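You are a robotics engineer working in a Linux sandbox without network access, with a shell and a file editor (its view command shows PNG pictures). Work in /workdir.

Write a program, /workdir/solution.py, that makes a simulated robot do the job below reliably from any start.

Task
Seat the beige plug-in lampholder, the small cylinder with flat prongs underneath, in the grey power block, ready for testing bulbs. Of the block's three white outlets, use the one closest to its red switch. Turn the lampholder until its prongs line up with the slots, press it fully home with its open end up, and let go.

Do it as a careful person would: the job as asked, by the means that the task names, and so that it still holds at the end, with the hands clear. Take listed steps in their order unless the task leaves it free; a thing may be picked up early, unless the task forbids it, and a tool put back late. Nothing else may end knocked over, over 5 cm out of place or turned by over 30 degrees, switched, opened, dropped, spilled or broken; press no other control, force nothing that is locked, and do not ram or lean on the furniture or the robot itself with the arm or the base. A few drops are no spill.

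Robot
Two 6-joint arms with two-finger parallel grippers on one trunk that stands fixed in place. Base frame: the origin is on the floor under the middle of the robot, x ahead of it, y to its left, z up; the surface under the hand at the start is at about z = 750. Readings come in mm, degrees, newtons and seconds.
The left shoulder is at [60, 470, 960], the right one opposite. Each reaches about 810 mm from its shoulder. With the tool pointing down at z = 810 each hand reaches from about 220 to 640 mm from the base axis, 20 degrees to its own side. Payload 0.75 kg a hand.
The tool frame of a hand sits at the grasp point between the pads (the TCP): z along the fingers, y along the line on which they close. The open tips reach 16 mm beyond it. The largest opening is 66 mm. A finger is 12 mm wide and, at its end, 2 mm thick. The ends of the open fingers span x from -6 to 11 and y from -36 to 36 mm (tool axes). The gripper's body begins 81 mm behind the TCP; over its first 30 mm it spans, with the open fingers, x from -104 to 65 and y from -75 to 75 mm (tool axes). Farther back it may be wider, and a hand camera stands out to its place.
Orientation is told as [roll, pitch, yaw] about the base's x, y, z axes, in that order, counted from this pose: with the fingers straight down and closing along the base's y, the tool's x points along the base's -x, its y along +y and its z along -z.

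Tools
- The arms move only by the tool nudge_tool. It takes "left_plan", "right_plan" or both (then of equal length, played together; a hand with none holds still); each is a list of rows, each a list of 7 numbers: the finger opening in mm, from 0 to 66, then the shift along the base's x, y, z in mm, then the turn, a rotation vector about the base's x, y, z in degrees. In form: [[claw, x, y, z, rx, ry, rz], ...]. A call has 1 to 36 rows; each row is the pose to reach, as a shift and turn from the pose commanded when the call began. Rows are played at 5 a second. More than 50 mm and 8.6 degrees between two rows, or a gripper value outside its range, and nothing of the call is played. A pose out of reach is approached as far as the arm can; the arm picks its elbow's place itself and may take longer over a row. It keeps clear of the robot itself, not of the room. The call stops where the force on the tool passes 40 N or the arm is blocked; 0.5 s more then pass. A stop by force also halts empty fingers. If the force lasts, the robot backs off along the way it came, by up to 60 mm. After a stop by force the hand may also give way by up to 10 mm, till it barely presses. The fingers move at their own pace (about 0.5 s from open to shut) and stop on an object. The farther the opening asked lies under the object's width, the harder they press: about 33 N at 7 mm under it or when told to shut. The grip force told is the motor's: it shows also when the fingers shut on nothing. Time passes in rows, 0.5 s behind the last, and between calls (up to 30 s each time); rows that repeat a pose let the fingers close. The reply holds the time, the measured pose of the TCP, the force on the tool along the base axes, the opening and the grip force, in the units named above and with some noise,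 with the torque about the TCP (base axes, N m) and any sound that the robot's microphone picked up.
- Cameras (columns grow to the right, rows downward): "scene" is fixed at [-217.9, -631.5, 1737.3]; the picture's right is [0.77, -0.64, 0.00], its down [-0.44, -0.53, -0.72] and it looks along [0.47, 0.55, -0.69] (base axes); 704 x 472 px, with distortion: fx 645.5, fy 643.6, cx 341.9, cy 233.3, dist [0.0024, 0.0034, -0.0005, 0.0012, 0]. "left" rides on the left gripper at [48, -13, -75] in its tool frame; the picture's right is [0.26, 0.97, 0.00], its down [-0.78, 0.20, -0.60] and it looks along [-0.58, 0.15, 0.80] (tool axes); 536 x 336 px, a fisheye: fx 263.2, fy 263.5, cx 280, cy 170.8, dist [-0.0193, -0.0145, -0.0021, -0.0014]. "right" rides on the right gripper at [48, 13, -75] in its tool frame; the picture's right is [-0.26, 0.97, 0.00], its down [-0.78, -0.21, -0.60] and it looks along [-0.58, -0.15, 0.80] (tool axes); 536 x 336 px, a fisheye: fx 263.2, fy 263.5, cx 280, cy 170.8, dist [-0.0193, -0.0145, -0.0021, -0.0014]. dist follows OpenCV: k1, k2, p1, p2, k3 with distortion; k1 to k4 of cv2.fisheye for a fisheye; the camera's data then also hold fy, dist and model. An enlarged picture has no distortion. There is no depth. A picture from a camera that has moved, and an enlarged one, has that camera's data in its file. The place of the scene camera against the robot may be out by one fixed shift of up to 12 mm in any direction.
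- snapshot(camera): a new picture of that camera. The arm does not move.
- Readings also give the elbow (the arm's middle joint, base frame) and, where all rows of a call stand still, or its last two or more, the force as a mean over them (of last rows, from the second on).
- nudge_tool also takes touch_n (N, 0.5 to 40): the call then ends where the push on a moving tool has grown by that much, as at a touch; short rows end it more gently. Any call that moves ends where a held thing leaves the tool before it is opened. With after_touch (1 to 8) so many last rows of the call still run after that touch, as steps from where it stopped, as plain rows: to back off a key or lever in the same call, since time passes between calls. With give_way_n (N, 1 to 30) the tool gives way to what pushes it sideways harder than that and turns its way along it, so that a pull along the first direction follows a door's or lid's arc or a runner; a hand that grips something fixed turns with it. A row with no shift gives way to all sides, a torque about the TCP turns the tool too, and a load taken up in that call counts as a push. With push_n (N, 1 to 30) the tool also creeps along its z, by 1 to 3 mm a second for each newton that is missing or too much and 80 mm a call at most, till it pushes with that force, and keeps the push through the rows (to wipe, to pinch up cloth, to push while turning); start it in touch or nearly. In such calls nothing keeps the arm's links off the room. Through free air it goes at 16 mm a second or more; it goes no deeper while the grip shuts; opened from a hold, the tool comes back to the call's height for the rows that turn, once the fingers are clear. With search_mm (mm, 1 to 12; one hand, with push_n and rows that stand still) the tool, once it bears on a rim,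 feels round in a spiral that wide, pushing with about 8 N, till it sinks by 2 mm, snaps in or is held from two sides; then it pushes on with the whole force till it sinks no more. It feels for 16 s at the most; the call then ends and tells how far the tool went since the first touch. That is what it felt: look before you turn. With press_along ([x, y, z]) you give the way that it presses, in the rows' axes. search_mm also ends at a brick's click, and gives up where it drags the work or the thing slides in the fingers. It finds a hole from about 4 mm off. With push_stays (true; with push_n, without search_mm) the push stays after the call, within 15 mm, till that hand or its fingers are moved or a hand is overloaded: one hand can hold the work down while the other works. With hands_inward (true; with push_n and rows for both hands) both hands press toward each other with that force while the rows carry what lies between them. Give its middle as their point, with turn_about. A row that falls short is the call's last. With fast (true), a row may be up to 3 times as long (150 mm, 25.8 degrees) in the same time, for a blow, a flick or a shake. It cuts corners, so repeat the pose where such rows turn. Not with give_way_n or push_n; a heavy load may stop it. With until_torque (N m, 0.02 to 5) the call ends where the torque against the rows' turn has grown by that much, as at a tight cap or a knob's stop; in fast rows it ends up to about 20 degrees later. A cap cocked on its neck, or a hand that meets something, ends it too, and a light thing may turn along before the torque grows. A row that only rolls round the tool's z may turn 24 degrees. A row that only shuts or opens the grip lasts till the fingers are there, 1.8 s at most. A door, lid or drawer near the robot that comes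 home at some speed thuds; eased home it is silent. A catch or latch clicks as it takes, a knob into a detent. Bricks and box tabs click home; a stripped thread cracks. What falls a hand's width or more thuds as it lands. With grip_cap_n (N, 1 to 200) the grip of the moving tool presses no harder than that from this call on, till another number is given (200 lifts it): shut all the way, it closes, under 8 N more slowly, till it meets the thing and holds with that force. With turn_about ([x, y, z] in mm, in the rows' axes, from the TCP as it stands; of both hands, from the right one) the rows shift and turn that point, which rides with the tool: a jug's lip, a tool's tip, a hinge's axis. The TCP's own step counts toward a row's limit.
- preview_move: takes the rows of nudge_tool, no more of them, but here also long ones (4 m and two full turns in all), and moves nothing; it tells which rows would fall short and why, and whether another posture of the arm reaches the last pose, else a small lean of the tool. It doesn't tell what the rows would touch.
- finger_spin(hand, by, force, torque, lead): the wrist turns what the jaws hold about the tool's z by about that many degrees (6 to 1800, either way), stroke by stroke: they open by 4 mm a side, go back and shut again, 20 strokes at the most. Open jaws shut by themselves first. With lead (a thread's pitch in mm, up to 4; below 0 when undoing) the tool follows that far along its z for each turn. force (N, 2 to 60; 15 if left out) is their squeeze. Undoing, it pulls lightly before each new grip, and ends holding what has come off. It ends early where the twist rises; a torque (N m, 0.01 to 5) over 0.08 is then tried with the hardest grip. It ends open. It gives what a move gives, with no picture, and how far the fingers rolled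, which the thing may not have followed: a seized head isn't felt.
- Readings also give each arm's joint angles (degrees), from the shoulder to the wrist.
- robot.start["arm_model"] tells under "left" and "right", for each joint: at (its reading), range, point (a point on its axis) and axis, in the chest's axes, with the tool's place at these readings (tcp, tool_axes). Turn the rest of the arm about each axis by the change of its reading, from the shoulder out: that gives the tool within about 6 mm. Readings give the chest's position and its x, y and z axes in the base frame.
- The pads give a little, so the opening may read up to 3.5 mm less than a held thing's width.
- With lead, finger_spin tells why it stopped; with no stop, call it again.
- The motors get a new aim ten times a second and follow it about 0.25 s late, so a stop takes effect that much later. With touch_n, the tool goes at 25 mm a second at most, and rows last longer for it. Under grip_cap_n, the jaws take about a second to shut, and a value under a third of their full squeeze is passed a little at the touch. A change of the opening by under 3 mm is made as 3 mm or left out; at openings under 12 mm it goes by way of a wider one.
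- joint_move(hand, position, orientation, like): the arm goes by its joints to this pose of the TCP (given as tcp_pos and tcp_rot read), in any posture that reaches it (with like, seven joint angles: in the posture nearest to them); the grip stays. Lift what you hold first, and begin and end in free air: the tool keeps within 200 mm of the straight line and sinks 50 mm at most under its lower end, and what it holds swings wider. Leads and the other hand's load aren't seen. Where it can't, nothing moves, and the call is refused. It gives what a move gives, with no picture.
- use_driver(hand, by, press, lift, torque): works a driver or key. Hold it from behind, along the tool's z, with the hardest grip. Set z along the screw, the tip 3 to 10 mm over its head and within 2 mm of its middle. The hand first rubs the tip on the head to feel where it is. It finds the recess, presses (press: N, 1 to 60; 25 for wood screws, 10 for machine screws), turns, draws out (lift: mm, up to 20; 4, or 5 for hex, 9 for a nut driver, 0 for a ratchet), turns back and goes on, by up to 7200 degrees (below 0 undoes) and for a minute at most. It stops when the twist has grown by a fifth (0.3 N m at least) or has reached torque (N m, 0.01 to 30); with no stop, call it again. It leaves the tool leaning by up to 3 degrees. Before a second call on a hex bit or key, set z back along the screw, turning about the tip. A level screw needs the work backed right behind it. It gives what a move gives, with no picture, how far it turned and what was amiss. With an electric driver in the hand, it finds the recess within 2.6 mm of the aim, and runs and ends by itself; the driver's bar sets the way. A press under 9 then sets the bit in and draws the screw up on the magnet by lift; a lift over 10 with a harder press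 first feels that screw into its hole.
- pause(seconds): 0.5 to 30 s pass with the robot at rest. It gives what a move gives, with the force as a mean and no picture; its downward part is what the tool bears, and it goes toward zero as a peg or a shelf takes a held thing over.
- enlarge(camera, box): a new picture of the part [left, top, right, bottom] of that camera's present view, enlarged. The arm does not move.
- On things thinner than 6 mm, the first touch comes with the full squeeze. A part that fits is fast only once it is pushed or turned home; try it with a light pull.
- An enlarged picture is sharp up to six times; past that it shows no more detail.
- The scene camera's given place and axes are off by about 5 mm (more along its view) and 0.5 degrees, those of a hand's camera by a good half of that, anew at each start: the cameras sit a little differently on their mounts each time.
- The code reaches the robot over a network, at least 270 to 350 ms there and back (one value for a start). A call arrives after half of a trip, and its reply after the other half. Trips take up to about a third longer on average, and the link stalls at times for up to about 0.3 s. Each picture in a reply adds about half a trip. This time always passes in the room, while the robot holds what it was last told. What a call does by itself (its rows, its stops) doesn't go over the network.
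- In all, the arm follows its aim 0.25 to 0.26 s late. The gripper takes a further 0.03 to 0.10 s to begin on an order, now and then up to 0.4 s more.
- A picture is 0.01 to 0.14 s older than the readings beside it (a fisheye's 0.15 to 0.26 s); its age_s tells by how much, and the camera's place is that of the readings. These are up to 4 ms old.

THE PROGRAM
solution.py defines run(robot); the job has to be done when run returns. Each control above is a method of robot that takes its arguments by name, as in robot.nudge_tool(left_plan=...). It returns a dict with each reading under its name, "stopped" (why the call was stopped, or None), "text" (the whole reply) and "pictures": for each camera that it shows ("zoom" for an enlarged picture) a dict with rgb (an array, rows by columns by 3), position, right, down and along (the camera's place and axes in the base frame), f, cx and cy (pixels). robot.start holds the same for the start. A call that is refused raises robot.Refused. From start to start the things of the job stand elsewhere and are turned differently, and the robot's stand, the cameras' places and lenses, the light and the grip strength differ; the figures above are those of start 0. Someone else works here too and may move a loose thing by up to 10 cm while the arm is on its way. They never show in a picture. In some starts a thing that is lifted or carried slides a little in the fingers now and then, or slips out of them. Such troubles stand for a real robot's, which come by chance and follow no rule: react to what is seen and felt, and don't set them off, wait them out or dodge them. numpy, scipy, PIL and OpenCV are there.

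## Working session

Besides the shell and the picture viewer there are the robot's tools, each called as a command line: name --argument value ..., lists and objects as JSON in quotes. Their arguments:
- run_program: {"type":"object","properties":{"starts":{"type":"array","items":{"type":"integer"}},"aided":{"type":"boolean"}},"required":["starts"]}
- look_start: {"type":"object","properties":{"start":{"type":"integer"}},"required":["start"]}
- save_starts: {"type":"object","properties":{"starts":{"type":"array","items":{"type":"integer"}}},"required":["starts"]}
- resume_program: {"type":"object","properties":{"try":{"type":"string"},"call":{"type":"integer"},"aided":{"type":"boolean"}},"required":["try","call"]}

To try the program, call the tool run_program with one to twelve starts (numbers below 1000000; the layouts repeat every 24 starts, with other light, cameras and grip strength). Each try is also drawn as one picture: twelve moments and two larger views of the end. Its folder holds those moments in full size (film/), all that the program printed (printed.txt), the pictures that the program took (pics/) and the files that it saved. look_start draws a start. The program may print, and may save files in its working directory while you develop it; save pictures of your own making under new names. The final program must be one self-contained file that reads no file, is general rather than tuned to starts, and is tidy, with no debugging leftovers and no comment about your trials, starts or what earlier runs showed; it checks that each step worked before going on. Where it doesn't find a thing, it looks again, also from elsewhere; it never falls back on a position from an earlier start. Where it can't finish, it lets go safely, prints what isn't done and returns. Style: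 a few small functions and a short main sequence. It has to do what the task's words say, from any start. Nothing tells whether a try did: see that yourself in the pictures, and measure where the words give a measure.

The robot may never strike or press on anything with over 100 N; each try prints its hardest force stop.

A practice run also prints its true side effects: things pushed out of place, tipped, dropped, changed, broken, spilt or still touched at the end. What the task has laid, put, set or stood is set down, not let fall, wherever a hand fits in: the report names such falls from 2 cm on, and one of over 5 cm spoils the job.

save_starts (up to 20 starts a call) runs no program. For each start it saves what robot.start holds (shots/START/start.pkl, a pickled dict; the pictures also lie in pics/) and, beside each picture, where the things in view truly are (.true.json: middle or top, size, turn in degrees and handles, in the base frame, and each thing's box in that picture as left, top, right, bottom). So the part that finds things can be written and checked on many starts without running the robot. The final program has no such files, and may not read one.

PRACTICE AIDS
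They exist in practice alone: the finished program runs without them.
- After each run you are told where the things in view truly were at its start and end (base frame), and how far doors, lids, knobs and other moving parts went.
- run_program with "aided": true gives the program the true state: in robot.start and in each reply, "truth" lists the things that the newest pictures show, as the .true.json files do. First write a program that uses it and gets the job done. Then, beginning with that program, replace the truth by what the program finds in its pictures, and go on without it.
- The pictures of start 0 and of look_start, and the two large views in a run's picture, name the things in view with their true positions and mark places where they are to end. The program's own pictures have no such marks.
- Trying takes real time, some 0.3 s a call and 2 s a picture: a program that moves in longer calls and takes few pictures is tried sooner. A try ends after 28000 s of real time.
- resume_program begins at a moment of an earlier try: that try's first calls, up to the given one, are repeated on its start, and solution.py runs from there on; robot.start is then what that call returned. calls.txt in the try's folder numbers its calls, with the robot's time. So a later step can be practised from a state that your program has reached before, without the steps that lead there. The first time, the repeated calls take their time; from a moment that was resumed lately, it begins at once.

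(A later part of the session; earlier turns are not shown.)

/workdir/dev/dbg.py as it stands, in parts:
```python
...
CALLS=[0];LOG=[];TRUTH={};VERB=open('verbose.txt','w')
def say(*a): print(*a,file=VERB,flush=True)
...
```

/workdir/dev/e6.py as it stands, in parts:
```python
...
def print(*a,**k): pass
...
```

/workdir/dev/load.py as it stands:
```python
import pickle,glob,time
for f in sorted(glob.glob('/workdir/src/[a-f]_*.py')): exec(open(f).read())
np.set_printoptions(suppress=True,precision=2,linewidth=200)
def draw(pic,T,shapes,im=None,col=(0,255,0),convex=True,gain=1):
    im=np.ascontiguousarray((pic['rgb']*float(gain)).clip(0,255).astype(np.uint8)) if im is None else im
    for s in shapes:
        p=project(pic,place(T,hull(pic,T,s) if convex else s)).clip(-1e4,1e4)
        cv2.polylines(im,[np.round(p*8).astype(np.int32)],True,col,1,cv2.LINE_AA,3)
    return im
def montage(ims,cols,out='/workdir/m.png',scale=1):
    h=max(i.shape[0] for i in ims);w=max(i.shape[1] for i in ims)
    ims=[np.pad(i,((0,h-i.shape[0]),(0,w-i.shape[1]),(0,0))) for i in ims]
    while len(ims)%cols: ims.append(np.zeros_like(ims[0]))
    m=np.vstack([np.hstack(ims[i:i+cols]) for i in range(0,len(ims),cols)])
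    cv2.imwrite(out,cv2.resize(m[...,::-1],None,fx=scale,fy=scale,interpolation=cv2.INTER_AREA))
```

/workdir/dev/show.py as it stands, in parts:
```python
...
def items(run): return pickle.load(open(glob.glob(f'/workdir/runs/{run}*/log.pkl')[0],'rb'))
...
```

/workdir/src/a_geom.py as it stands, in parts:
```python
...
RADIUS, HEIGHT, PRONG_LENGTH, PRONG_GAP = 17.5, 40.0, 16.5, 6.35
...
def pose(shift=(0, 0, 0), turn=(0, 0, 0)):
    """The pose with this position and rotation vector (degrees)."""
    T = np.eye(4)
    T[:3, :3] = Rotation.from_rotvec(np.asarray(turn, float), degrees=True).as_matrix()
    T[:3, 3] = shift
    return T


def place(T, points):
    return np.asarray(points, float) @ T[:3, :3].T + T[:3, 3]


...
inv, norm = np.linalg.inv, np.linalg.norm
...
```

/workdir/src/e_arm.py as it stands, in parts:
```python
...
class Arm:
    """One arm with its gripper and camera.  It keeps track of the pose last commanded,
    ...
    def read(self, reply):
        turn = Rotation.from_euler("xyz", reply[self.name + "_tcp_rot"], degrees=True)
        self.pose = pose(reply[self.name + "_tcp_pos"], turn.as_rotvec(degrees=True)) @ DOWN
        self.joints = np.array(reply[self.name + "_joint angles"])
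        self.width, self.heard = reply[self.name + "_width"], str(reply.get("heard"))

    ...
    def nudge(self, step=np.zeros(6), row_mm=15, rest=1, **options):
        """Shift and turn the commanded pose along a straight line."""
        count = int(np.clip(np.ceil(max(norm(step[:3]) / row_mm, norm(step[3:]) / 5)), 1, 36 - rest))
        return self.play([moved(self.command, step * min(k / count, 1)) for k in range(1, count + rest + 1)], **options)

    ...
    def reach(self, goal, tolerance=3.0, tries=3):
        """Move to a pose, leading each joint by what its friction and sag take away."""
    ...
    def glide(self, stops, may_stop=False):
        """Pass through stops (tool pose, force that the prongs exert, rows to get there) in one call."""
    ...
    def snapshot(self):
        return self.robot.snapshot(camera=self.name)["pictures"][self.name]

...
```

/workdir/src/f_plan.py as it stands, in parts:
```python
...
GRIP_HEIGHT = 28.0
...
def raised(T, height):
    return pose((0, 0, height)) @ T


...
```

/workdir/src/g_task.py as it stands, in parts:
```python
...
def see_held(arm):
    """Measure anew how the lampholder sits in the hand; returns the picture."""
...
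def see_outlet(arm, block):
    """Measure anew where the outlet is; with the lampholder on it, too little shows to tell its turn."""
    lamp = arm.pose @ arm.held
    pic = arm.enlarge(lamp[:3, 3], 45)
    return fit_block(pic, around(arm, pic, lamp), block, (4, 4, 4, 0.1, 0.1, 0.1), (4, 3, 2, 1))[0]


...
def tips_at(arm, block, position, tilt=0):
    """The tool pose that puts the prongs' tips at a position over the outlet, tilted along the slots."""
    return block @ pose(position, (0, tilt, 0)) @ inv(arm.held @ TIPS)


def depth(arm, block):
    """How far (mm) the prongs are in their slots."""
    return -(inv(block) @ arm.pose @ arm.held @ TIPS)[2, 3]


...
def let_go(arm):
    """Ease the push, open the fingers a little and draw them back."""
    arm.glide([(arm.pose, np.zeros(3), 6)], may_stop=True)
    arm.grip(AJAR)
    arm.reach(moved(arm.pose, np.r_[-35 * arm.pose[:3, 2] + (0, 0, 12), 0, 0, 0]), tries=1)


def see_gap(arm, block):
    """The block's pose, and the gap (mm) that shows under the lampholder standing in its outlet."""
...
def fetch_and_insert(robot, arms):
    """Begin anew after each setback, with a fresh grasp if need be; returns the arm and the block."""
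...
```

```bash
cd /workdir && cat mk.sh v.sh p.sh dev/dbg.py; ls runs | tail -20; ls dev; ./p.sh '028_*' 14
```

```text
#!/bin/bash
# mk.sh experiment.py [checkpoint.pkl]
cd /workdir; cat src/*.py $1 dev/dbg.py > solution.py
if [ -n "$2" ]; then echo "STATES=['$(base64 -w0 $2)']" >> solution.py; fi
python3 -c "import ast;ast.parse(open('solution.py').read())"
#!/bin/bash
grep -v '^see_held\|^fit_block' /workdir/runs/$1/verbose.txt | grep "${2:-.}" | uniq | cut -c1-220 | sed 's/   */ /g'
#!/bin/bash
# press summary
for d in /workdir/runs/$1; do echo "== $(basename $d)"; grep -h '^REL\|^DEPTH\|HEARD\|SETBACK\|^see_gap\|stopped\|^choose\|^lay_down' $d/verbose.txt | sed 's/.*HEARD/HEARD/; s/ lag \[[^]]*\]//; s/\.0\([],]\)/\1/g; s/   */ /g; s/.*stopped/stopped/' | uniq | cut -c1-150 | tail -${2:-14}; done


# ---- development only
import pickle, traceback
np.set_printoptions(suppress=True, precision=1, linewidth=200)
CALLS=[0];LOG=[];TRUTH={};VERB=open('verbose.txt','w')
def say(*a): print(*a,file=VERB,flush=True)
class Proxy:
    def __init__(s,r): s._r=r;s.start=r.start;s.Refused=r.Refused
    def __getattr__(s,n):
        f=getattr(s._r,n)
        def g(**k):
            CALLS[0]+=1
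            o=f(**k)
            for t in o.get('truth') or []: TRUTH[t['name']]=t
            if 'time' in o:
                h=k.get('hand') or ('left' if 'left_plan' in k else 'right')
                last=k.get(h+'_plan',[None])[-1]
                say('   ',CALLS[0],n[:5],h[0],o['time'],'step',None if last is None else np.round(last,1),{a:b for a,b in k.items() if 'plan' not in a and a not in('hand','like','orientation','position')} or '','->',o[h+'_tcp_pos'],o[h+'_tcp_rot'],'F',o[h+'_contact_force'],'w',o[h+'_width'],o['stopped'] or '','HEARD '+o['heard'] if o.get('heard') else '')
                LOG.append(('move',h,n,k,{a:b for a,b in o.items() if a not in('pictures',)}))
            elif n=='snapshot': LOG.append(('snapshot',o['pictures'][k['camera']],lamp_truth()))
            return o
        return g
def lamp_truth():
    t=TRUTH.get('plug-in lampholder');return t and (t['centre'],t['yaw'],t['tilt'])
def short(x):
    if isinstance(x,np.ndarray) and x.shape==(4,4): return f"[{x[:3,3]} z{np.round(x[:3,2]*100)} yaw{np.degrees(np.arctan2(x[1,1],x[0,1])):.0f}]"
    if isinstance(x,(tuple,list)): return ' '.join(short(y) for y in x)
    if isinstance(x,Arm): return x.name
    if isinstance(x,dict): return 'pic'
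    if isinstance(x,(float,np.floating)): return f'{x:.2f}'
    return str(x)
def trace(name,keep=False):
    f=globals()[name]
    def g(*a,**k):
        before=a[0].held if name=='see_held' else None
        try: r=f(*a,**k)
        except Setback as e: say(name,'SETBACK',e);raise
        shown={'choose_grasp':lambda:(r[0],a[1]@r[1][-1],a[3],'take',ease(r[0],[a[1]@T for T in r[1]],a[2]),'seat',_seating(r[0],inv(r[1][-1]),a[2])[0]),'see_held':lambda:(r,a[0].held)}.get(name,lambda:r)()
        say(name,short(shown),*(('truth',lamp_truth()) if keep else ()))
        if keep: LOG.append((name,[x for x in a if isinstance(x,(dict,tuple,int)) or isinstance(x,np.ndarray) and x.size<20]+([before,a[0].cast] if name=='see_held' else []),shown,lamp_truth()))
        return r
    globals()[name]=g
_seating=seating
for n in ['see_resting','see_held']: trace(n,True)
for n in ['find_block','find_lampholder','choose_grasp','take','lay_down','see_gap','insert','finish','carry_to_outlet','slide_in','press_home']: trace(n)
PICS=[]
_enl=Arm.enlarge
def enl(arm,*a):
    p=_enl(arm,*a);PICS.append(p);return p
Arm.enlarge=enl
def keepblock(name):
    f=globals()[name]
    def g(*a):
        r=f(*a);T=r[0] if isinstance(r,tuple) else r
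        pic=a[0] if name=='see_block' else PICS[-1]
        if T is not None: LOG.append(('fit_block',[pic,a[1] if name!='see_block' else T],(T,0),lamp_truth()))
        say('fit_block',name,short(T));return r
    globals()[name]=g
for n in ['see_both','see_outlet','see_gap','see_block']: keepblock(n)
_see_both=see_both;_depth=depth;_fit_body=fit_body
def see_both(arm,block):
    block=_see_both(arm,block);r=inv(block)@arm.pose@arm.held@TIPS
    say('REL tips',r[:3,3],'rot',difference(pose(),r)[3:],'lag',np.delete(arm.angles(arm.command)-arm.angles(arm.pose),2),lamp_truth())
    return block
def depth(arm,block):
    r=inv(block)@arm.pose@arm.held@TIPS;say('DEPTH',r[:3,3],'rot',difference(pose(),r)[3:],lamp_truth());return _depth(arm,block)
_run=run
def run(robot):
    try: _run(Proxy(robot))
    except Exception: print(traceback.format_exc()[-700:]);say(traceback.format_exc())
    finally: pickle.dump(LOG,open('log.pkl','wb'))
016_start7
017_start7
018_start7
019_start7
020_start7
021_start19
022_start1
022_start2
022_start4
023_start4
024_start4
025_start4
026_start1
026_start2
026_start4
027_start1
028_start1
028_start12
028_start2
028_start4
base.py
blk1.py
blk2.py
blk3.py
blk4.py
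blk5.py
blockset.pkl
blockset.py
dbg.py
e1.py
e2.py
e3.py
e4.py
e5.py
e6.py
e7.py
e8.py
evrest.py
fitk.py
lag.py
load.py
look1.py
look2.py
mkset.py
plan0.py
plan1.py
plan2.py
plan3.py
plan4.py
r1.py
r2.py
r3.py
r4.py
r5.py
r6.py
r7.py
r8.py
r_common.py
ref1.py
show.py
x1.py
x2.py
== 028_start1
DEPTH [ 1.9 1.1 -14.3] rot [ 1.6 0.8 -0.3] ([494, -46, 807], -90, 9)
DEPTH [ 1.7 1.2 -14.9] rot [ 1.7 0.8 -0.2] ([493, -46, 807], -90, 9)
DEPTH [ 1.7 1.6 -16.5] rot [ 1.6 1.3 -0.1] ([493, -46, 807], -90, 9)
see_gap [[498.2 -47. 796.2] z[ -4. -1. 100.] yaw89] 5.34
DEPTH [ 0.3 0. -11.1] rot [-0. -0. -0.1] ([493, -45, 806], -90, 9)
DEPTH [ 1.3 -0.8 -10.9] rot [ 0.1 -0.1 0. ] ([493, -45, 806], -90, 9)
DEPTH [ 1.3 -1. -13. ] rot [ 0.7 0.5 -0.2] ([493, -45, 806], -90, 9)
DEPTH [ 0.7 -0.6 -14. ] rot [ 1. 0.8 -0.3] ([493, -45, 806], -90, 9)
DEPTH [ 1.6 -0.3 -15.1] rot [ 1.6 1.2 -0.6] ([493, -45, 806], -90, 9)
DEPTH [ 1.7 -0.4 -18.2] rot [ 2.2 1.3 -0.7] ([493, -45, 806], -90, 9)
stopped in row 5 (right hand): the force on the tool passed its limit at 40 N (the readings are from after the stop); the commanded pose is now the me
DEPTH [ 1.7 -0.2 -18.5] rot [ 2. 1.4 -0.8] ([493, -45, 806], -90, 9)
see_gap [[498.8 -47. 795.9] z[ -4. -0. 100.] yaw89] 3.57
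finish SETBACK the lampholder does not go fully home
== 028_start12
choose_grasp left [[449.8 15.1 794.5] z[ 80. -4. -60.] yaw87] True take 15.36 seat 12.16
REL tips [-18.4 10.2 11.7] rot [-0. 0.1 1.5] ([522, 15, 830], 92, 0)
REL tips [-1.1 7.8 9.6] rot [-0.1 5.6 -0.5] ([542, 13, 827], 90, 6)
REL tips [-4. 4. 2.4] rot [0.2 7.4 3.1] ([540, 9, 820], 92, 7)
DEPTH [-0.6 -0.3 -4.4] rot [ 0.3 5.9 -0. ] ([542, 5, 814], 88, 6)
DEPTH [-0.5 -0.1 -8.5] rot [ 0.1 0.1 -0.1] ([540, 5, 810], 88, 1)
DEPTH [ -0.5 -0.1 -10.4] rot [-0.1 -0.3 -0.3] ([540, 5, 808], 88, 1)
DEPTH [ -0.2 -0.6 -10.6] rot [-0.5 -0.1 0.1] ([540, 5, 808], 88, 1)
DEPTH [ -0.3 -0.4 -11.6] rot [ 0.3 -0.5 -0.7] ([540, 5, 807], 87, 1)
DEPTH [ -1.3 0.1 -12.6] rot [-0.8 0.5 0.5] ([540, 6, 806], 88, 1)
DEPTH [ -1.1 0.8 -14.4] rot [ 0.1 0. -0.4] ([539, 5, 805], 87, 1)
HEARD snap
DEPTH [ -2.1 0.9 -16. ] rot [-0.2 0.4 0. ] ([539, 6, 803], 88, 2)
see_gap [[538.5 11.8 789.7] z[ 1. 0. 100.] yaw91] 0.75
== 028_start2
DEPTH [ 0.1 1.4 -12.1] rot [-0.3 -1.1 0.9] ([539, -94, 807], 90, 3)
DEPTH [ -0.3 0.9 -13. ] rot [-0.4 -1.2 0.9] ([539, -94, 807], 90, 2)
DEPTH [ -0.2 0.1 -13.5] rot [-0.6 -1.1 0.9] ([539, -95, 807], 90, 1)
DEPTH [ -0.2 -0.1 -13.5] rot [-0.7 -1.2 0.8] ([539, -95, 807], 90, 1)
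see_gap [[546.1 -90.6 797.9] z[ 4. -4. 100.] yaw87] 4.42
DEPTH [ -0.4 -0.1 -12.8] rot [-0. 0.2 -0.1] ([539, -95, 807], 90, 1)
DEPTH [ -0.6 0.8 -11.8] rot [-0.1 -0.5 0.3] ([539, -94, 807], 90, 2)
DEPTH [ -0.4 1.2 -12.3] rot [-0.2 -0.8 0.6] ([539, -94, 807], 90, 2)
DEPTH [ -0.1 1.5 -12.5] rot [-0.3 -0.9 0.7] ([539, -94, 806], 90, 2)
DEPTH [ -0.2 1.3 -13.3] rot [-0.4 -1.3 0.9] ([539, -94, 806], 90, 2)
DEPTH [ -0.8 -0.2 -15.1] rot [-0.8 -1.1 0.9] ([539, -95, 805], 90, 1)
DEPTH [ -0.7 -0.2 -15.6] rot [-0.8 -1.1 0.9] ([539, -95, 804], 90, 1)
HEARD snap
see_gap [[546.2 -90.8 797.8] z[ 4. -4. 100.] yaw87] 0.23
== 028_start4
choose_grasp left [[335.7 123.9 771.5] z[ 28. 21. -94.] yaw-66] True take 15.15 seat 11.27
choose_grasp left [[369.8 152.9 771.5] z[ 55. 24. -80.] yaw-63] True take 10.67 seat 11.16
REL tips [-6.7 20.7 10.9] rot [-0.4 1.1 0.2] ([484, -25, 829], -92, 1)
REL tips [-3.5 9.8 9.3] rot [-0.5 6.4 0.2] ([489, -36, 827], -92, 6)
REL tips [-2.6 6.5 2.9] rot [ 0.4 6.1 -0.9] ([490, -39, 821], -92, 6)
DEPTH [ 0.1 -0.8 -5.6] rot [-0.3 6.4 0.5] ([493, -46, 813], -91, 7)
DEPTH [ -0.2 -0.7 -10. ] rot [-0.2 0.4 0.3] ([490, -46, 809], -91, 2)
DEPTH [ -0.2 -0.3 -10.5] rot [-0.4 -0. 0.2] ([490, -45, 808], -91, 1)
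DEPTH [ -1. 1.2 -13.4] rot [ 0.1 -0.1 0.2] ([490, -45, 807], -90, 1)
DEPTH [ -0.8 0.8 -13.6] rot [ 0.1 -0.1 0.2] ([490, -45, 807], -90, 0)
DEPTH [ -0.5 0.9 -14.1] rot [ 0.2 -0.3 0.1] ([490, -45, 807], -90, 0)
HEARD snap
DEPTH [ -0.7 2.2 -17.6] rot [ 0.6 -0.4 0. ] ([490, -44, 803], -90, 2)
see_gap [[475.6 -47. 783.4] z[ -4. -5. 100.] yaw88] 0.37
```

```bash
cd /workdir && awk '/^slide_in/{f=1} f' runs/028_start1/verbose.txt | grep -v '^fit_block' | sed 's/   */ /g; s/\.0\([],]\)/\1/g' | cut -c1-200 | head -26; python3 - <<'E'
import pickle
for r in ['028_start1','028_start2','028_start4','028_start12']:
    L=pickle.load(open(f'runs/{r}/log.pkl','rb'))
    g=[(e[4][e[1]+'_grip_force'],e[4][e[1]+'_width']) for e in L if e[0]=='move' and 25<e[4][e[1]+'_width']<40]
    print(r,g[-3:])
E
```

```text
slide_in [[497.9 -47.5 794.9] z[ -4. -0. 100.] yaw89]
DEPTH [ 2.3 -0.3 -5.1] rot [-0. 5.5 0. ] ([495, -45, 814], -90, 10)
 80 nudge r 124.8 step [ 0. -5.5 0.1 -4.2 0. -5.8 0.1] -> [495.4, -40.8, 833.4] [0, -55.9, -15.4] F [5.7, 9.4, 6.9] w 33.3 
DEPTH [ 2.3 0. -6.9] rot [ 0.1 -0.3 0.1] ([492, -45, 812], -91, 4)
 82 nudge r 127.4 step [ 0. -2.6 -0.3 -18.7 0.8 2. -0.9] -> [495.3, -41.5, 829.7] [1, -55.2, -16.5] F [-9.6, -18, 18] w 33.3 
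DEPTH [ 1.7 0.1 -10.4] rot [ 0.8 0.2 -0.2] ([492, -46, 808], -91, 5)
insert [[497.8 -46.6 795.5] z[ -4. -0. 100.] yaw89]
DEPTH [ 1.7 0.1 -10.4] rot [ 0.8 0.2 -0.2] ([492, -46, 808], -91, 5)
 84 nudge r 130.1 step [ 0. -1.7 -4. -15.4 -0.6 0.9 -0.1] -> [497.8, -42.3, 828.2] [1.4, -55.2, -17] F [-6.1, -12.3, 22.7] w 33.3 
DEPTH [ 4.3 -0.7 -12.1] rot [ 1. 0.1 -0.4] ([493, -46, 807], -91, 9)
DEPTH [ 4.3 -0.7 -12.1] rot [ 1. 0.1 -0.4] ([493, -46, 807], -91, 9)
 86 nudge r 132.7 step [ 0. -2.2 -2.1 -8.5 -0.4 1.1 0. ] -> [498, -42.3, 828] [1.3, -55.2, -16.9] F [-3.4, -5.3, 27.2] w 33.3 
DEPTH [ 4.4 -0.7 -12.2] rot [ 1. 0.1 -0.3] ([494, -46, 807], -91, 9)
DEPTH [ 4.4 -0.7 -12.2] rot [ 1. 0.1 -0.3] ([494, -46, 807], -91, 9)
 88 nudge r 135.3 step [ 0. -2.8 -3.9 -9. -0.5 1. -0.2] -> [498, -42.1, 827.7] [1.1, -55.1, -16.5] F [1.6, 1.6, 30] w 33.3 
DEPTH [ 4.2 -0.3 -12.5] rot [ 0.9 0.2 -0.1] ([494, -46, 807], -90, 10)
DEPTH [ 4.2 -0.3 -12.5] rot [ 0.9 0.2 -0.1] ([494, -46, 807], -90, 10)
 90 nudge r 138.0 step [ 0. -1.6 -2.2 -6.3 0.2 0.6 -0.4] -> [498.3, -42.3, 823.3] [3.1, -54.6, -18.2] F [7.1, 7.8, 28.5] w 33.4 
DEPTH [ 4.4 0.8 -16.8] rot [ 2.1 0.4 -0.2] ([494, -46, 807], -90, 9)
DEPTH [ 4.4 0.8 -16.8] rot [ 2.1 0.4 -0.2] ([494, -46, 807], -90, 9)
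 92 nudge r 140.6 step [ 0. -0.7 -0. -4.1 -0.2 0.7 0.3] -> [498.3, -42.4, 822.9] [2.7, -54.4, -17.6] F [-1.1, -6.1, 31.8] w 33.4 
DEPTH [ 4. 0.6 -17.2] rot [1.9 0.6 0.1] ([494, -46, 807], -90, 9)
DEPTH [ 4. 0.6 -17.2] rot [1.9 0.6 0.1] ([494, -46, 807], -90, 9)
 94 nudge r 143.3 step [ 0. 0.1 0.1 0. 0. 0. -0. ] -> [498.3, -42.3, 822.7] [2.5, -54.1, -17.5] F [-7.6, -16.7, 32.7] w 33.4 
DEPTH [ 3.9 0.3 -17.3] rot [1.9 0.9 0. ] ([494, -46, 807], -90, 9)
DEPTH [ 3.9 0.3 -17.3] rot [1.9 0.9 0. ] ([494, -46, 807], -90, 9)
028_start1 [(28.1, 33.6), (27.0, 33.1), (26.5, 33.0)]
028_start2 [(30.7, 33.1), (30.8, 33.1), (30.9, 33.1)]
028_start4 [(31.8, 33.9), (31.2, 33.6), (31.1, 33.6)]
028_start12 [(33.1, 34.2), (32.7, 34.2), (33.0, 34.2)]
```

```bash
cd /workdir && python3 - <<'E'
s=open('dev/dbg.py').read()
s=s.replace("_run=run\n",'''ARMS=[]
_init=Arm.__init__
def init(s,*a): _init(s,*a);ARMS.append(s)
Arm.__init__=init
def checkpoint(arm,block,name):
    say('CHECKPOINT',name,CALLS[0])
    pickle.dump(([{k:v for k,v in a.__dict__.items() if k!='robot'} for a in ARMS],ARMS.index(arm),block),open(name+'.pkl','wb'))
def restore(robot):
    import base64
    ds,i,block=pickle.loads(base64.b64decode(STATES[0]))
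    for d in ds:
        a=Arm.__new__(Arm);a.__dict__.update(d);a.robot=robot;ARMS.append(a)
    return ARMS,ARMS[i],block
_slide=slide_in
def slide_in(arm,block):
    block=_slide(arm,block);checkpoint(arm,block,'slid');return block
_run=run
''')
open('dev/dbg.py','w').write(s)
E
cat > dev/t1.py <<'E'


def run(robot):
    arms = [Arm(robot, "left"), Arm(robot, "right")]
    global push
    class Done(Exception): pass
    def push(*a): raise Done
    try: fetch_and_insert(robot, arms)
    except Done: pass
E
./mk.sh dev/t1.py
```

```text
(no output)
```

run_program --starts '[1,2]' --aided true

```text
start 1: the program ran to its end; ended at 154 s after 97 calls; force stops 0; side effects: socket adapter is still touched; picture: runs/029_start1/film.png
truly, at the start (base frame, mm): plug-in lampholder middle [225.0, -52.0, 778.0], turned 27.0 degrees; right bench outlet middle [490.0, -45.0, 781.0], turned -90.0 degrees; dimmer knob middle [490.0, -213.0, 797.0], turned to 135.0 degrees (shut -135.0, open 135.0); power block switch middle [490.0, -142.0, 794.0], turned to -12.0 degrees (shut -12.0, open 12.0); reset button middle [480.0, -84.0, 792.0], slid to -0.0 (shut 0.0, open 3.0); pliers middle [433.0, -249.0, 758.0], turned 88.0 degrees; test button middle [500.0, -84.0, 792.0], slid to -0.0 (shut 0.0, open 3.0); insulating tape middle [500.0, -322.0, 759.0], turned -90.0 degrees; cross screwdriver middle [595.0, -225.0, 765.0], turned -84.0 degrees; battery cap middle [575.0, 73.0, 759.0], turned 99.0 degrees; voltage pen middle [585.0, 0.0, 759.0], turned 99.0 degrees; outlet tester middle [578.0, 159.0, 763.0], turned -107.0 degrees; chrome cover plate middle [700.0, -80.0, 760.0], turned -90.0 degrees; sponge middle [600.0, -520.0, 816.0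]
truly, at the end (base frame, mm): plug-in lampholder middle [493.0, -44.0, 813.0], turned 92.0 degrees; right bench outlet middle [490.0, -45.0, 781.0], turned -90.0 degrees; test button middle [500.0, -84.0, 792.0], slid to -0.0 (shut 0.0, open 3.0); reset button middle [480.0, -84.0, 792.0], slid to -0.0 (shut 0.0, open 3.0); power block switch middle [490.0, -142.0, 794.0], turned to -12.0 degrees (shut -12.0, open 12.0); voltage pen button middle [588.0, -14.0, 770.0], slid to -0.0 (shut 0.0, open 2.0); voltage pen middle [585.0, 0.0, 759.0], turned 99.0 degrees; battery cap middle [575.0, 73.0, 759.0], turned 99.0 degrees; dimmer knob middle [490.0, -213.0, 797.0], turned to 135.0 degrees (shut -135.0, open 135.0); cross screwdriver middle [595.0, -225.0, 765.0], turned -84.0 degrees; chrome cover plate middle [700.0, -80.0, 760.0], turned -90.0 degrees; outlet tester middle [578.0, 159.0, 763.0], turned -107.0 degrees; pliers middle [433.0, -249.0, 758.0], turned 88.0 degrees; insulating tape middle [500.0, -322.0, 759.0], turned -90.0 degrees; fourth lampholder middle [529.0, 453.0, 767.0], turned to 0.0 degrees (shut -2.0, open 2.0); extension cord middle [442.0, 538.0, 754.0]
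truly, parts that move: dimmer knob turns from -135 (shut) to 135 (open) degrees: 135 at the start, 135 to 135 on the way, 135 at the end; power block switch turns from -12 (shut) to 12 (open) degrees: -12 at the start, -12 to -12 on the way, -12 at the end; reset button slides from 0 (shut) to 3 (open) mm: -0 at the start, -0 to -0 on the way, -0 at the end; test button slides from 0 (shut) to 3 (open) mm: -0 at the start, -0 to -0 on the way, -0 at the end; fourth lampholder turns from -2 (shut) to 2 (open) degrees: 0 at the start, 0 to 0 on the way, 0 at the end; voltage pen button slides from 0 (shut) to 2 (open) mm: -0 at the start, -0 to -0 on the way, -0 at the end
Setback: the lampholder is no longer where it was
Setback: it found no way there; nothing moved
Setback: it found no way there; nothing moved

start 2: the program ran to its end; ended at 128 s after 76 calls; force stops 0; side effects: socket adapter is still touched; picture: runs/029_start2/film.png
truly, at the start (base frame, mm): plug-in lampholder middle [229.0, 37.0, 778.0], turned 173.0 degrees; right bench outlet middle [540.0, -95.0, 781.0], turned -90.0 degrees; reset button middle [530.0, -134.0, 792.0], slid to -0.0 (shut 0.0, open 3.0); test button middle [550.0, -134.0, 792.0], slid to -0.0 (shut 0.0, open 3.0); battery cap middle [625.0, 23.0, 759.0], turned 99.0 degrees; outlet tester middle [628.0, 109.0, 763.0], turned -107.0 degrees; power block switch middle [540.0, -192.0, 794.0], turned to -12.0 degrees (shut -12.0, open 12.0); dimmer knob middle [540.0, -263.0, 797.0], turned to 135.0 degrees (shut -135.0, open 135.0); voltage pen middle [635.0, -50.0, 759.0], turned 99.0 degrees; pliers middle [483.0, -299.0, 758.0], turned 88.0 degrees; insulating tape middle [550.0, -372.0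, 759.0], turned -90.0 degrees
truly, at the end (base frame, mm): plug-in lampholder middle [542.0, -94.0, 810.0], turned -89.0 degrees; right bench outlet middle [540.0, -95.0, 781.0], turned -90.0 degrees; test button middle [550.0, -134.0, 792.0], slid to -0.0 (shut 0.0, open 3.0); reset button middle [530.0, -134.0, 792.0], slid to -0.0 (shut 0.0, open 3.0); voltage pen button middle [638.0, -64.0, 770.0], slid to -0.0 (shut 0.0, open 2.0); voltage pen middle [635.0, -50.0, 759.0], turned 99.0 degrees; battery cap middle [625.0, 23.0, 759.0], turned 99.0 degrees; cross screwdriver middle [645.0, -275.0, 765.0], turned -84.0 degrees; chrome cover plate middle [750.0, -130.0, 760.0], turned -90.0 degrees; outlet tester middle [628.0, 109.0, 763.0], turned -107.0 degrees; pliers middle [483.0, -299.0, 758.0], turned 88.0 degrees; insulating tape middle [550.0, -372.0, 759.0], turned -90.0 degrees; extension cord middle [492.0, 488.0, 754.0]; fourth lampholder middle [579.0, 403.0, 767.0], turned to 0.0 degrees (shut -2.0, open 2.0); parts dish middle [890.0, -5.0, 771.0], turned -90.0 degrees; neutral cord tail middle [481.0, 535.0, 753.0]
truly, parts that move: reset button slides from 0 (shut) to 3 (open) mm: -0 at the start, -0 to -0 on the way, -0 at the end; test button slides from 0 (shut) to 3 (open) mm: -0 at the start, -0 to -0 on the way, -0 at the end; power block switch turns from -12 (shut) to 12 (open) degrees: -12 at the start, -12 to -12 on the way, -12 at the end; dimmer knob turns from -135 (shut) to 135 (open) degrees: 135 at the start, 135 to 135 on the way, 135 at the end; fourth lampholder turns from -2 (shut) to 2 (open) degrees: 0 at the start, 0 to 0 on the way, 0 at the end; voltage pen button slides from 0 (shut) to 2 (open) mm: -0 at the start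, -0 to -0 on the way, -0 at the end
Setback: the lampholder is no longer where it was
```

```bash
cd /workdir && for s in 1 2; do tail -3 runs/029_start$s/calls.txt | cut -c1-150; ./v.sh 029_start$s 'CHECK\|choose\|SETB\|DEPTH\|lay_down\|REL'; done; ./v.sh 029_start1 joint | tail -12 | cut -c1-120
```

```text
90 145.2 s enlarge
91 153.3 s nudge_tool
92 153.6 s enlarge
choose_grasp right [[242.4 -68.4 794.5] z[-70. 38. -60.] yaw-118] False take 21.53 seat 3.39
take SETBACK the lampholder is no longer where it was
choose_grasp left [[331.3 -66.4 771.4] z[ 11. -61. -79.] yaw178] True take 7.59 seat 10.66
lay_down None
choose_grasp right [[386.9 -27. 771.5] z[ 59. -10. -80.] yaw-100] True take 11.58 seat 7.42
REL tips [ -1.2 -23.4 10.4] rot [ 2.8 -0.9 4.8] lag [ 0. -0.2 -1. 0. -0. 0.2] ([487.0, -59.0, 822.0], 90.0, 6)
REL tips [-4.8 -8.6 11. ] rot [-0.2 4.3 -3.3] lag [ 0.1 -0.4 -0.9 -0.1 0.3 0.1] ([489.0, -41.0, 821.0], 85.0, 7)
REL tips [0.7 0.1 8.7] rot [ 0.2 4.6 -1.8] lag [-0.2 0.1 -0.8 -0.2 0.4 0.1] ([494.0, -36.0, 819.0], 89.0, 7)
DEPTH [5.2 5.7 6.9] rot [ 1.3 5.5 -0.4] ([498.0, -34.0, 819.0], 90.0, 14)
REL tips [-3.2 -8.2 6.9] rot [-12. 7.5 -1.2] lag [-0.1 -3. 0.1 0.3 -0.1 -0.2] ([490.0, -47.0, 824.0], 90.0, 15)
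REL tips [-2.1 -7.7 0.7] rot [-1. 6.6 -2.2] lag [-0.1 -0.3 -0.1 -0. 0.4 0.1] ([491.0, -52.0, 819.0], 90.0, 6)
DEPTH [-0.1 1.9 -5.4] rot [ 0.3 5.8 -0.1] ([493.0, -44.0, 813.0], 92.0, 7)
CHECKPOINT slid 97
74 119.9 s enlarge
75 127.8 s nudge_tool
76 128.1 s enlarge
choose_grasp left [[242. 38.2 794.5] z[-68. -42. -60.] yaw-58] False take 20.05 seat -78.31
take SETBACK the lampholder is no longer where it was
choose_grasp left [[284. 8.8 777.5] z[ -7. 2. -100.] yaw161] True take 19.05 seat -9.00
lay_down None
choose_grasp right [[424.7 -12.7 771.5] z[ 60. -0. -80.] yaw-93] True take 10.79 seat 7.42
REL tips [ 6.9 -12.9 10.4] rot [ 1.3 0.1 -0.9] lag [ 0.1 -0.5 -0.7 0.5 0.3 0.1] ([547.0, -108.0, 828.0], -91.0, 0)
REL tips [-1.8 -9.9 8.8] rot [-0.5 5.6 -0.3] lag [ 0.1 -0.4 -0.9 0.4 0.3 0.1] ([541.0, -104.0, 827.0], -90.0, 6)
REL tips [-2.8 -4.2 2.8] rot [-0.5 6.3 -0.2] lag [ 0.2 -0.6 -0.6 0.4 0. -0. ] ([540.0, -99.0, 821.0], -89.0, 7)
DEPTH [-1.4 1.9 -7.9] rot [ 0.1 6. -0. ] ([542.0, -94.0, 810.0], -89.0, 6)
CHECKPOINT slid 76
 44 joint l 61.4 step None -> [462.0, 5.0, 918.7] [19.0, -43.5, -50.4] F [-9.2, 15.3, -0.1] w 33.6 
 45 joint l 62.9 step None -> [446.1, 1.6, 926.0] [40.5, -20.9, -85.0] F [-8.9, 17.0, -0.7] w 33.6 
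 46 joint l 64.4 step None -> [427.5, -0.4, 925.2] [42.1, 7.4, -108.7] F [-8.9, 17.1, -0.3] w 33.6 
 47 joint l 65.9 step None -> [405.5, -0.2, 924.6] [27.1, 31.6, -138.2] F [-6.7, 17.1, -1.1] w 33.6 
 48 joint l 67.5 step None -> [379.5, 1.8, 906.9] [-8.1, 38.5, 175.9] F [-6.8, 19.5, -0.5] w 33.6 
 54 joint l 80.7 step None -> [352.5, 327.5, 1020.2] [0.4, 1.6, -20.7] F [12.1, -7.1, 0.9] w 65.6 
 55 joint r 82.7 step None -> [330.8, -82.3, 1003.5] [-0.7, 15.5, 15.1] F [-14.5, -19.0, -8.0] w 65.9 
 57 joint r 85.7 step None -> [330.8, -81.7, 1003.7] [-0.7, 15.4, 15.1] F [-13.4, -15.6, -6.4] w 65.9 
 60 joint r 90.1 step None -> [332.5, -19.2, 911.3] [0.4, 36.5, 169.8] F [1.8, 3.5, 5.0] w 65.9 
 75 joint r 111.2 step None -> [364.0, -45.0, 910.8] [-9.7, 3.6, 153.5] F [12.2, 18.1, -0.8] w 32.8 
 76 joint r 113.0 step None -> [375.6, -66.7, 905.6] [-13.5, -28.7, 129.7] F [14.2, 12.9, -3.0] w 32.8 
 77 joint r 114.8 step None -> [443.7, -116.6, 897.1] [0.3, -52.3, 83.9] F [11.7, 5.3, -3.6] w 32.8 
```

```bash
cd /workdir && cat > dev/t2.py <<'E'


def push(arm, block, forces, steer):
    for force in forces:
        d = depth(arm, block)
        off = place(inv(block) @ arm.pose @ arm.held, (0, 0, GRIP_HEIGHT)) * (1, 1, 0)
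        steer -= 0.6 * off * (force > 5)
        say('PUSH', force, 'off', off, 'steer', steer)
        arm.glide([(tips_at(arm, block, steer + (0, 0, -d - 1.5)), -force * block[:3, 2], 4)], may_stop=True)
        block = see_outlet(arm, block)
    depth(arm, block)
    return block


def run(robot):
    arms, arm, block = restore(robot)
    steer = np.zeros(3)
    block = push(arm, block, (3, 7, 11, 14, 17, 19, 21, 23, 25, 27, 29, 29), steer)
    let_go(arm)
    see_gap(arm, block)
E
./mk.sh dev/t2.py runs/029_start1/slid.pkl
cat > q.sh <<'E'
#!/bin/bash
# compact press log
grep -v '^fit_block\|^see_held' /workdir/runs/$1/verbose.txt | uniq | sed 's/.*nudge.* F \[/   F[/; s/\.0\([],]\)/\1/g; s/   */ /g; s/ w [0-9.]*//; s/in row.*/ /' | awk '/^(PUSH|REL)/{printf "\n"} {printf "%s ", $0}' | cut -c1-${2:-190}; echo
E
chmod +x q.sh
```

```text
(no output)
```

resume_program --try "029_start1" --call 92 --aided true

```text
start 1: the program ran to its end; ended at 190 s after 28 calls; force stops 1, the hardest at 40 N; side effects: none; picture: runs/030_start1/film.png
truly, at the start (base frame, mm): plug-in lampholder middle [225.0, -52.0, 778.0], turned 27.0 degrees; right bench outlet middle [490.0, -45.0, 781.0], turned -90.0 degrees; dimmer knob middle [490.0, -213.0, 797.0], turned to 135.0 degrees (shut -135.0, open 135.0); power block switch middle [490.0, -142.0, 794.0], turned to -12.0 degrees (shut -12.0, open 12.0); reset button middle [480.0, -84.0, 792.0], slid to -0.0 (shut 0.0, open 3.0); pliers middle [433.0, -249.0, 758.0], turned 88.0 degrees; test button middle [500.0, -84.0, 792.0], slid to -0.0 (shut 0.0, open 3.0); insulating tape middle [500.0, -322.0, 759.0], turned -90.0 degrees; cross screwdriver middle [595.0, -225.0, 765.0], turned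 -84.0 degrees; battery cap middle [575.0, 73.0, 759.0], turned 99.0 degrees; voltage pen middle [585.0, 0.0, 759.0], turned 99.0 degrees; outlet tester middle [578.0, 159.0, 763.0], turned -107.0 degrees; chrome cover plate middle [700.0, -80.0, 760.0], turned -90.0 degrees; sponge middle [600.0, -520.0, 816.0]
truly, at the end (base frame, mm): plug-in lampholder middle [491.0, -45.0, 803.0], turned 89.0 degrees; right bench outlet middle [490.0, -45.0, 781.0], turned -90.0 degrees; test button middle [500.0, -84.0, 792.0], slid to -0.0 (shut 0.0, open 3.0); reset button middle [480.0, -84.0, 792.0], slid to -0.0 (shut 0.0, open 3.0); power block switch middle [490.0, -142.0, 794.0], turned to -12.0 degrees (shut -12.0, open 12.0); voltage pen button middle [588.0, -14.0, 770.0], slid to -0.0 (shut 0.0, open 2.0); voltage pen middle [585.0, 0.0, 759.0], turned 99.0 degrees; dimmer knob middle [490.0, -213.0, 797.0], turned to 135.0 degrees (shut -135.0, open 135.0); battery cap middle [575.0, 73.0, 759.0], turned 99.0 degrees; cross screwdriver middle [595.0, -225.0, 765.0], turned -84.0 degrees; pliers middle [433.0, -249.0, 758.0], turned 88.0 degrees; chrome cover plate middle [700.0, -80.0, 760.0], turned -90.0 degrees; outlet tester middle [578.0, 159.0, 763.0], turned -107.0 degrees; insulating tape middle [500.0, -322.0, 759.0], turned -90.0 degrees; fourth lampholder middle [529.0, 453.0, 767.0], turned to 0.0 degrees (shut -2.0, open 2.0); extension cord middle [442.0, 538.0, 754.0]
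truly, parts that move: dimmer knob turns from -135 (shut) to 135 (open) degrees: 135 at the start, 135 to 135 on the way, 135 at the end; power block switch turns from -12 (shut) to 12 (open) degrees: -12 at the start, -12 to -12 on the way, -12 at the end; reset button slides from 0 (shut) to 3 (open) mm: -0 at the start, -0 to -0 on the way, -0 at the end; test button slides from 0 (shut) to 3 (open) mm: -0 at the start, -0 to -0 on the way, -0 at the end; fourth lampholder turns from -2 (shut) to 2 (open) degrees: 0 at the start, 0 to 0 on the way, 0 at the end; voltage pen button slides from 0 (shut) to 2 (open) mm: -0 at the start, -0 to -0 on the way, -0 at the end
```

```bash
cd /workdir && ./q.sh 030_start1 250
```

```text
DEPTH [-0.1 1.9 -5.4] rot [ 0.3 5.8 -0.1] None 
PUSH 3 off [4.4 1.7 0. ] steer [0. 0. 0.]  F[13.1, 5.8, 2.7]  DEPTH [ -0.2 -0.4 -15.3] rot [-0.2 0.6 -0.2] ([491, -44, 809], 89, 3) 
PUSH 7 off [ 0.2 -0.3 0. ] steer [-0.1 0.2 0. ]  F[3.8, 1.4, 12.4]  DEPTH [ 0.4 0.4 -16.4] rot [ 0. -0.1 -0.5] ([490, -44, 808], 89, 3) 
PUSH 11 off [0.4 0.4 0. ] steer [-0.4 -0.1 0. ]  F[-10, -6, 17.2]  DEPTH [ 0.3 0.1 -16.4] rot [-0.4 -0.2 -0.2] ([490, -44, 808], 89, 3) 
PUSH 14 off [0.1 0.5 0. ] steer [-0.4 -0.4 0. ]  F[8.7, 6.2, 18.4]  DEPTH [ 0.4 0.2 -16.9] rot [-0.3 -0.6 -0.1] ([490, -44, 808], 89, 3) 
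PUSH 17 off [-0.1 0.4 0. ] steer [-0.4 -0.6 0. ]  F[-1.9, -0.4, 21.6]  DEPTH [ 0.2 -0. -17.5] rot [-0.4 -0.3 -0.5] ([490, -44, 807], 89, 3) 
PUSH 19 off [0. 0.3 0. ] steer [-0.4 -0.8 0. ]  F[1.6, 0.6, 25.2]  DEPTH [ 0.2 -0.2 -17.7] rot [-0.6 -0.5 -0.3] ([490, -44, 807], 89, 3) 
PUSH 21 off [-0.2 0.2 0. ] steer [-0.2 -1. 0. ]  F[3.5, 3.5, 26.4]  DEPTH [ 0.5 -0.3 -18. ] rot [-0.7 -0.7 -0.1] ([490, -44, 807], 89, 3) 
PUSH 23 off [-0.1 0.3 0. ] steer [-0.2 -1.2 0. ]  F[4.2, 6.7, 23.3] HEARD snap DEPTH [ 0.9 -2.8 -20.8] rot [-1.5 -1.1 -0.2] ([490, -46, 803], 89, 2) 
PUSH 25 off [ 0. -1.6 0. ] steer [-0.2 -0.2 0. ]  F[-10.7, -5.5, 31.5]  DEPTH [ 0.5 -3. -21.6] rot [-1.6 -1.1 -0.3] ([490, -46, 803], 89, 2) 
PUSH 27 off [-0.3 -1.7 0. ] steer [-0. 0.8 0. ]  F[-9.9, -4.2, 33.9]  DEPTH [ 0.3 -2.7 -21.9] rot [-1.7 -0.9 -0.4] ([490, -45, 803], 89, 1) 
PUSH 29 off [-0.4 -1.4 0. ] steer [0.2 1.7 0. ]  F[-3.6, -2.9, 1.1] stopped   DEPTH [ 0.7 -2.9 -22.9] rot [-2. -1. -0.6] ([491, -45, 802], 89, 0) 
PUSH 29 off [-0.1 -1.4 0. ] steer [0.3 2.5 0. ]  F[-8.1, -7.9, 32.8]  DEPTH [ 0.9 -3. -22.9] rot [-2.1 -1.3 -0.6] ([491, -45, 802], 89, 0)  F[-9, -8, 0.7]   F[-3, -1.9, 0.7]   F[14.3, 9.2, -8.4]  see_gap [[486.3 -36.5 788.6] z[ 2. 1. 100.] yaw91] 0.4
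```

```bash
cd /workdir && grep 'nudge\|fit_block' runs/029_start1/verbose.txt | tail -12 | sed 's/   */ /g' | cut -c1-170;  grep 'nudge\|fit_block' runs/030_start1/verbose.txt | head -6 | sed 's/   */ /g'| cut -c1-170; cat dev/show.py
```

```text
fit_block see_both [[491.2 -33.3 778.8] z[ 1. 11. 99.] yaw90]
 87 nudge r 134.8 step [ 0. -3.7 -3.3 -19.2 -0.7 2. 1.5] -> [495.6, -24.1, 832.0] [7.2, -46.4, 73.3] F [12.2, 8.4, 13.0] w 32.6 
fit_block see_outlet [[490.5 -34.8 780.4] z[ 1. 11. 99.] yaw90]
 89 nudge r 137.5 step [ 0. 10.5 9.9 60.8 3.4 -3.1 -0.2] -> [495.4, -25.0, 840.8] [7.3, -45.8, 73.3] F [-1.5, -0.6, -8.0] w 32.6 
 90 nudge r 138.7 step [ 0. -3. -1.3 -2. -0. 0.5 0. ] -> [495.5, -24.3, 843.4] [7.4, -46.0, 73.2] F [14.1, 11.3, -7.8] w 32.6 
 91 nudge r 140.0 step [ 0. 0.3 -0. 1.5 0.1 -0.1 -0.1] -> [495.1, -24.2, 844.1] [7.5, -46.1, 73.1] F [11.6, 8.6, -8.4] w 32.6 
 92 nudge r 141.5 step [ 0. -5. -12.7 -9. -1.2 0.2 -0. ] -> [487.9, -36.4, 836.8] [7.6, -45.1, 73.4] F [11.0, 8.1, -8.4] w 32.6 
fit_block see_both [[489.5 -39.1 786.2] z[ 1. 3. 100.] yaw91]
 94 nudge r 144.8 step [ 0. -6.4 -9.1 -31.2 10.6 1.1 1. ] -> [486.7, -43.4, 833.1] [11.7, -57.0, 70.5] F [1.3, 1.8, 5.4] w 32.6 
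fit_block see_both [[487.8 -37. 787.4] z[ 2. 1. 100.] yaw91]
 96 nudge r 153.3 step [ 0. -0.5 5.3 -13.5 0.1 -0.4 1.9] -> [487.8, -35.0, 827.0] [11.4, -58.6, 72.8] F [5.2, 3.6, 5.6] w 32.5 
fit_block see_outlet [[487.9 -37. 787.6] z[ 2. 1. 100.] yaw91]
 1 nudge r 154.0 step [ 0. -4.4 -0.1 -3. 0.2 -6. 0.1] -> [483.3, -36.5, 817.9] [1.3, -59.5, 81.5] F [13.1, 5.8, 2.7] w 33.6 
fit_block see_outlet [[487.7 -36.3 788.5] z[ 2. 1. 100.] yaw91]
 3 nudge r 156.5 step [ 0. -3.1 -1.9 -17.5 -0.9 0.5 0.1] -> [483.3, -36.1, 817.0] [0.0, -59.8, 82.3] F [3.8, 1.4, 12.4] w 33.6 
fit_block see_outlet [[487.6 -36.6 788.8] z[ 2. 1. 100.] yaw91]
 5 nudge r 159.1 step [ 0. 2.2 -2.7 -5.1 -0.6 -0.2 -0. ] -> [483.1, -36.1, 816.9] [-0.3, -59.4, 82.9] F [-10.0, -6.0, 17.2] w 33.6 
fit_block see_outlet [[487.6 -36.6 788.7] z[ 2. 1. 100.] yaw91]
import sys
exec(open('/workdir/dev/load.py').read())
SH=[p+(0,y,0) for y in OUTLETS_Y for p in [PLATE]+HOLES]
def items(run): return pickle.load(open(glob.glob(f'/workdir/runs/{run}*/log.pkl')[0],'rb'))
def overlays(run,kinds,mount=None):
    out=[];L=items(run);cur=None
    for e in L:
        if e[0]=='move':
            o=e[4];h=e[1];cur=pose(o[h+'_tcp_pos'],Rotation.from_euler('xyz',o[h+'_tcp_rot'],degrees=True).as_rotvec(degrees=True))@DOWN
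        if e[0] not in kinds or cur is None: continue
        if e[0]=='see_held': pic=e[2][0];im=draw(pic,cur@e[2][1],[BODY]+PRONGS)
        if e[0]=='see_resting': pic=e[1][0];im=draw(pic,e[2][0],[BODY]+PRONGS)
        if e[0]=='fit_block': pic=e[1][0];im=draw(pic,e[2][0],SH,convex=False)
        out.append(np.ascontiguousarray(im[::-1,::-1]))
    return out
if __name__=='__main__':
    ims=overlays(sys.argv[1],sys.argv[2].split(','));print(len(ims))
    if len(sys.argv)>3: ims=[ims[int(i)] for i in sys.argv[3].split(',')]
    montage(ims,3 if len(ims)<=6 else 4,scale=1 if len(ims)<=6 else .7)
```

```bash
cd /workdir && cat > dev/t3.py <<'E'


def push(arm, block, forces, height):
    steer = np.zeros(3)
    for force in forces:
        d = depth(arm, block)
        off = place(inv(block) @ arm.pose @ arm.held, (0, 0, height)) * (1, 1, 0)
        steer -= 0.6 * off * (force > 5)
        say('PUSH', force, 'off', off, 'steer', steer)
        arm.glide([(tips_at(arm, block, steer + (0, 0, -d - 1.5)), -force * block[:3, 2], 4)], may_stop=True)
        block = see_outlet(arm, block)
    depth(arm, block)
    return block


def run(robot):
    arms, arm, block = restore(robot)
    see_held(arm)
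    block = push(arm, block, (3, 7, 11), GRIP_HEIGHT)
    let_go(arm, )
    G = HELD[0]
    block, gap = see_gap(arm, block)
    G = inv(G)
    a = G[:3, 2] * (1, 1, 0) / norm(G[:2, 2])
    c = place(G, (6, 0, 16))
    arm.held = inv(pose((1 - c @ a) * a + (0, 0, HEIGHT - c[2])) @ G)
    arm.claw = 29.5
    for h in (14, 5):
        arm.reach(raised(block, gap + h) @ inv(arm.held), 1)
        block, gap = see_gap(arm, block)
        arm.snapshot()
    block = push(arm, block, (3, 3, 7, 11, 14, 17, 19, 21, 23, 25, 27), HEIGHT)
    arm.snapshot()
    let_go(arm)
    see_gap(arm, block)

HELD = [None]
_let_go = let_go
def let_go(arm):
    HELD[0] = arm.held
    _let_go(arm)
E
./mk.sh dev/t3.py runs/029_start1/slid.pkl
```

```text
(no output)
```

resume_program --try "029_start1" --call 92 --aided true

```text
start 1: the program ran to its end; ended at 172 s after 15 calls; force stops 0; side effects: none; picture: runs/031_start1/film.png
truly, at the start (base frame, mm): plug-in lampholder middle [225.0, -52.0, 778.0], turned 27.0 degrees; right bench outlet middle [490.0, -45.0, 781.0], turned -90.0 degrees; dimmer knob middle [490.0, -213.0, 797.0], turned to 135.0 degrees (shut -135.0, open 135.0); power block switch middle [490.0, -142.0, 794.0], turned to -12.0 degrees (shut -12.0, open 12.0); reset button middle [480.0, -84.0, 792.0], slid to -0.0 (shut 0.0, open 3.0); pliers middle [433.0, -249.0, 758.0], turned 88.0 degrees; test button middle [500.0, -84.0, 792.0], slid to -0.0 (shut 0.0, open 3.0); insulating tape middle [500.0, -322.0, 759.0], turned -90.0 degrees; cross screwdriver middle [595.0, -225.0, 765.0], turned -84.0 degrees; battery cap middle [575.0, 73.0, 759.0], turned 99.0 degrees; voltage pen middle [585.0, 0.0, 759.0], turned 99.0 degrees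; outlet tester middle [578.0, 159.0, 763.0], turned -107.0 degrees; chrome cover plate middle [700.0, -80.0, 760.0], turned -90.0 degrees; sponge middle [600.0, -520.0, 816.0]
truly, at the end (base frame, mm): plug-in lampholder middle [491.0, -42.0, 813.0], turned 90.0 degrees; right bench outlet middle [490.0, -45.0, 781.0], turned -90.0 degrees; reset button middle [480.0, -84.0, 792.0], slid to -0.0 (shut 0.0, open 3.0); test button middle [500.0, -84.0, 792.0], slid to -0.0 (shut 0.0, open 3.0); power block switch middle [490.0, -142.0, 794.0], turned to -12.0 degrees (shut -12.0, open 12.0); voltage pen button middle [588.0, -14.0, 770.0], slid to -0.0 (shut 0.0, open 2.0); voltage pen middle [585.0, 0.0, 759.0], turned 99.0 degrees; dimmer knob middle [490.0, -213.0, 797.0], turned to 135.0 degrees (shut -135.0, open 135.0); battery cap middle [575.0, 73.0, 759.0], turned 99.0 degrees; cross screwdriver middle [595.0, -225.0, 765.0], turned -84.0 degrees; chrome cover plate middle [700.0, -80.0, 760.0], turned -90.0 degrees; pliers middle [433.0, -249.0, 758.0], turned 88.0 degrees; outlet tester middle [578.0, 159.0, 763.0], turned -107.0 degrees; insulating tape middle [500.0, -322.0, 759.0], turned -90.0 degrees; fourth lampholder middle [529.0, 453.0, 767.0], turned to 0.0 degrees (shut -2.0, open 2.0); extension cord middle [442.0, 538.0, 754.0]
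truly, parts that move: dimmer knob turns from -135 (shut) to 135 (open) degrees: 135 at the start, 135 to 135 on the way, 135 at the end; power block switch turns from -12 (shut) to 12 (open) degrees: -12 at the start, -12 to -12 on the way, -12 at the end; reset button slides from 0 (shut) to 3 (open) mm: -0 at the start, -0 to -0 on the way, -0 at the end; test button slides from 0 (shut) to 3 (open) mm: -0 at the start, -0 to -0 on the way, -0 at the end; voltage pen button slides from 0 (shut) to 2 (open) mm: -0 at the start, -0 to -0 on the way, -0 at the end; fourth lampholder turns from -2 (shut) to 2 (open) degrees: 0 at the start, 0 to 0 on the way, 0 at the end
Traceback (most recent call last):
  File "solution.py", line 1080, in run
    try: _run(Proxy(robot))
         ~~~~^^^^^^^^^^^^^^
  File "solution.py", line 983, in run
    block, gap = see_gap(arm, block)
                 ~~~~~~~^^^^^^^^^^^^
  File "solution.py", line 1049, in g
    r=f(*a);T=r[0] if isinstance(r,tuple) else r
  File "solution.py", line 1031, in g
    try: r=f(*a,**k)
           ~^^^^^^^^
  File "solution.py", line 888, in see_gap
    raise Setback("the lampholder does not show in the outlet")
<run_path>.Setback: the lampholder does not show in the outlet
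```

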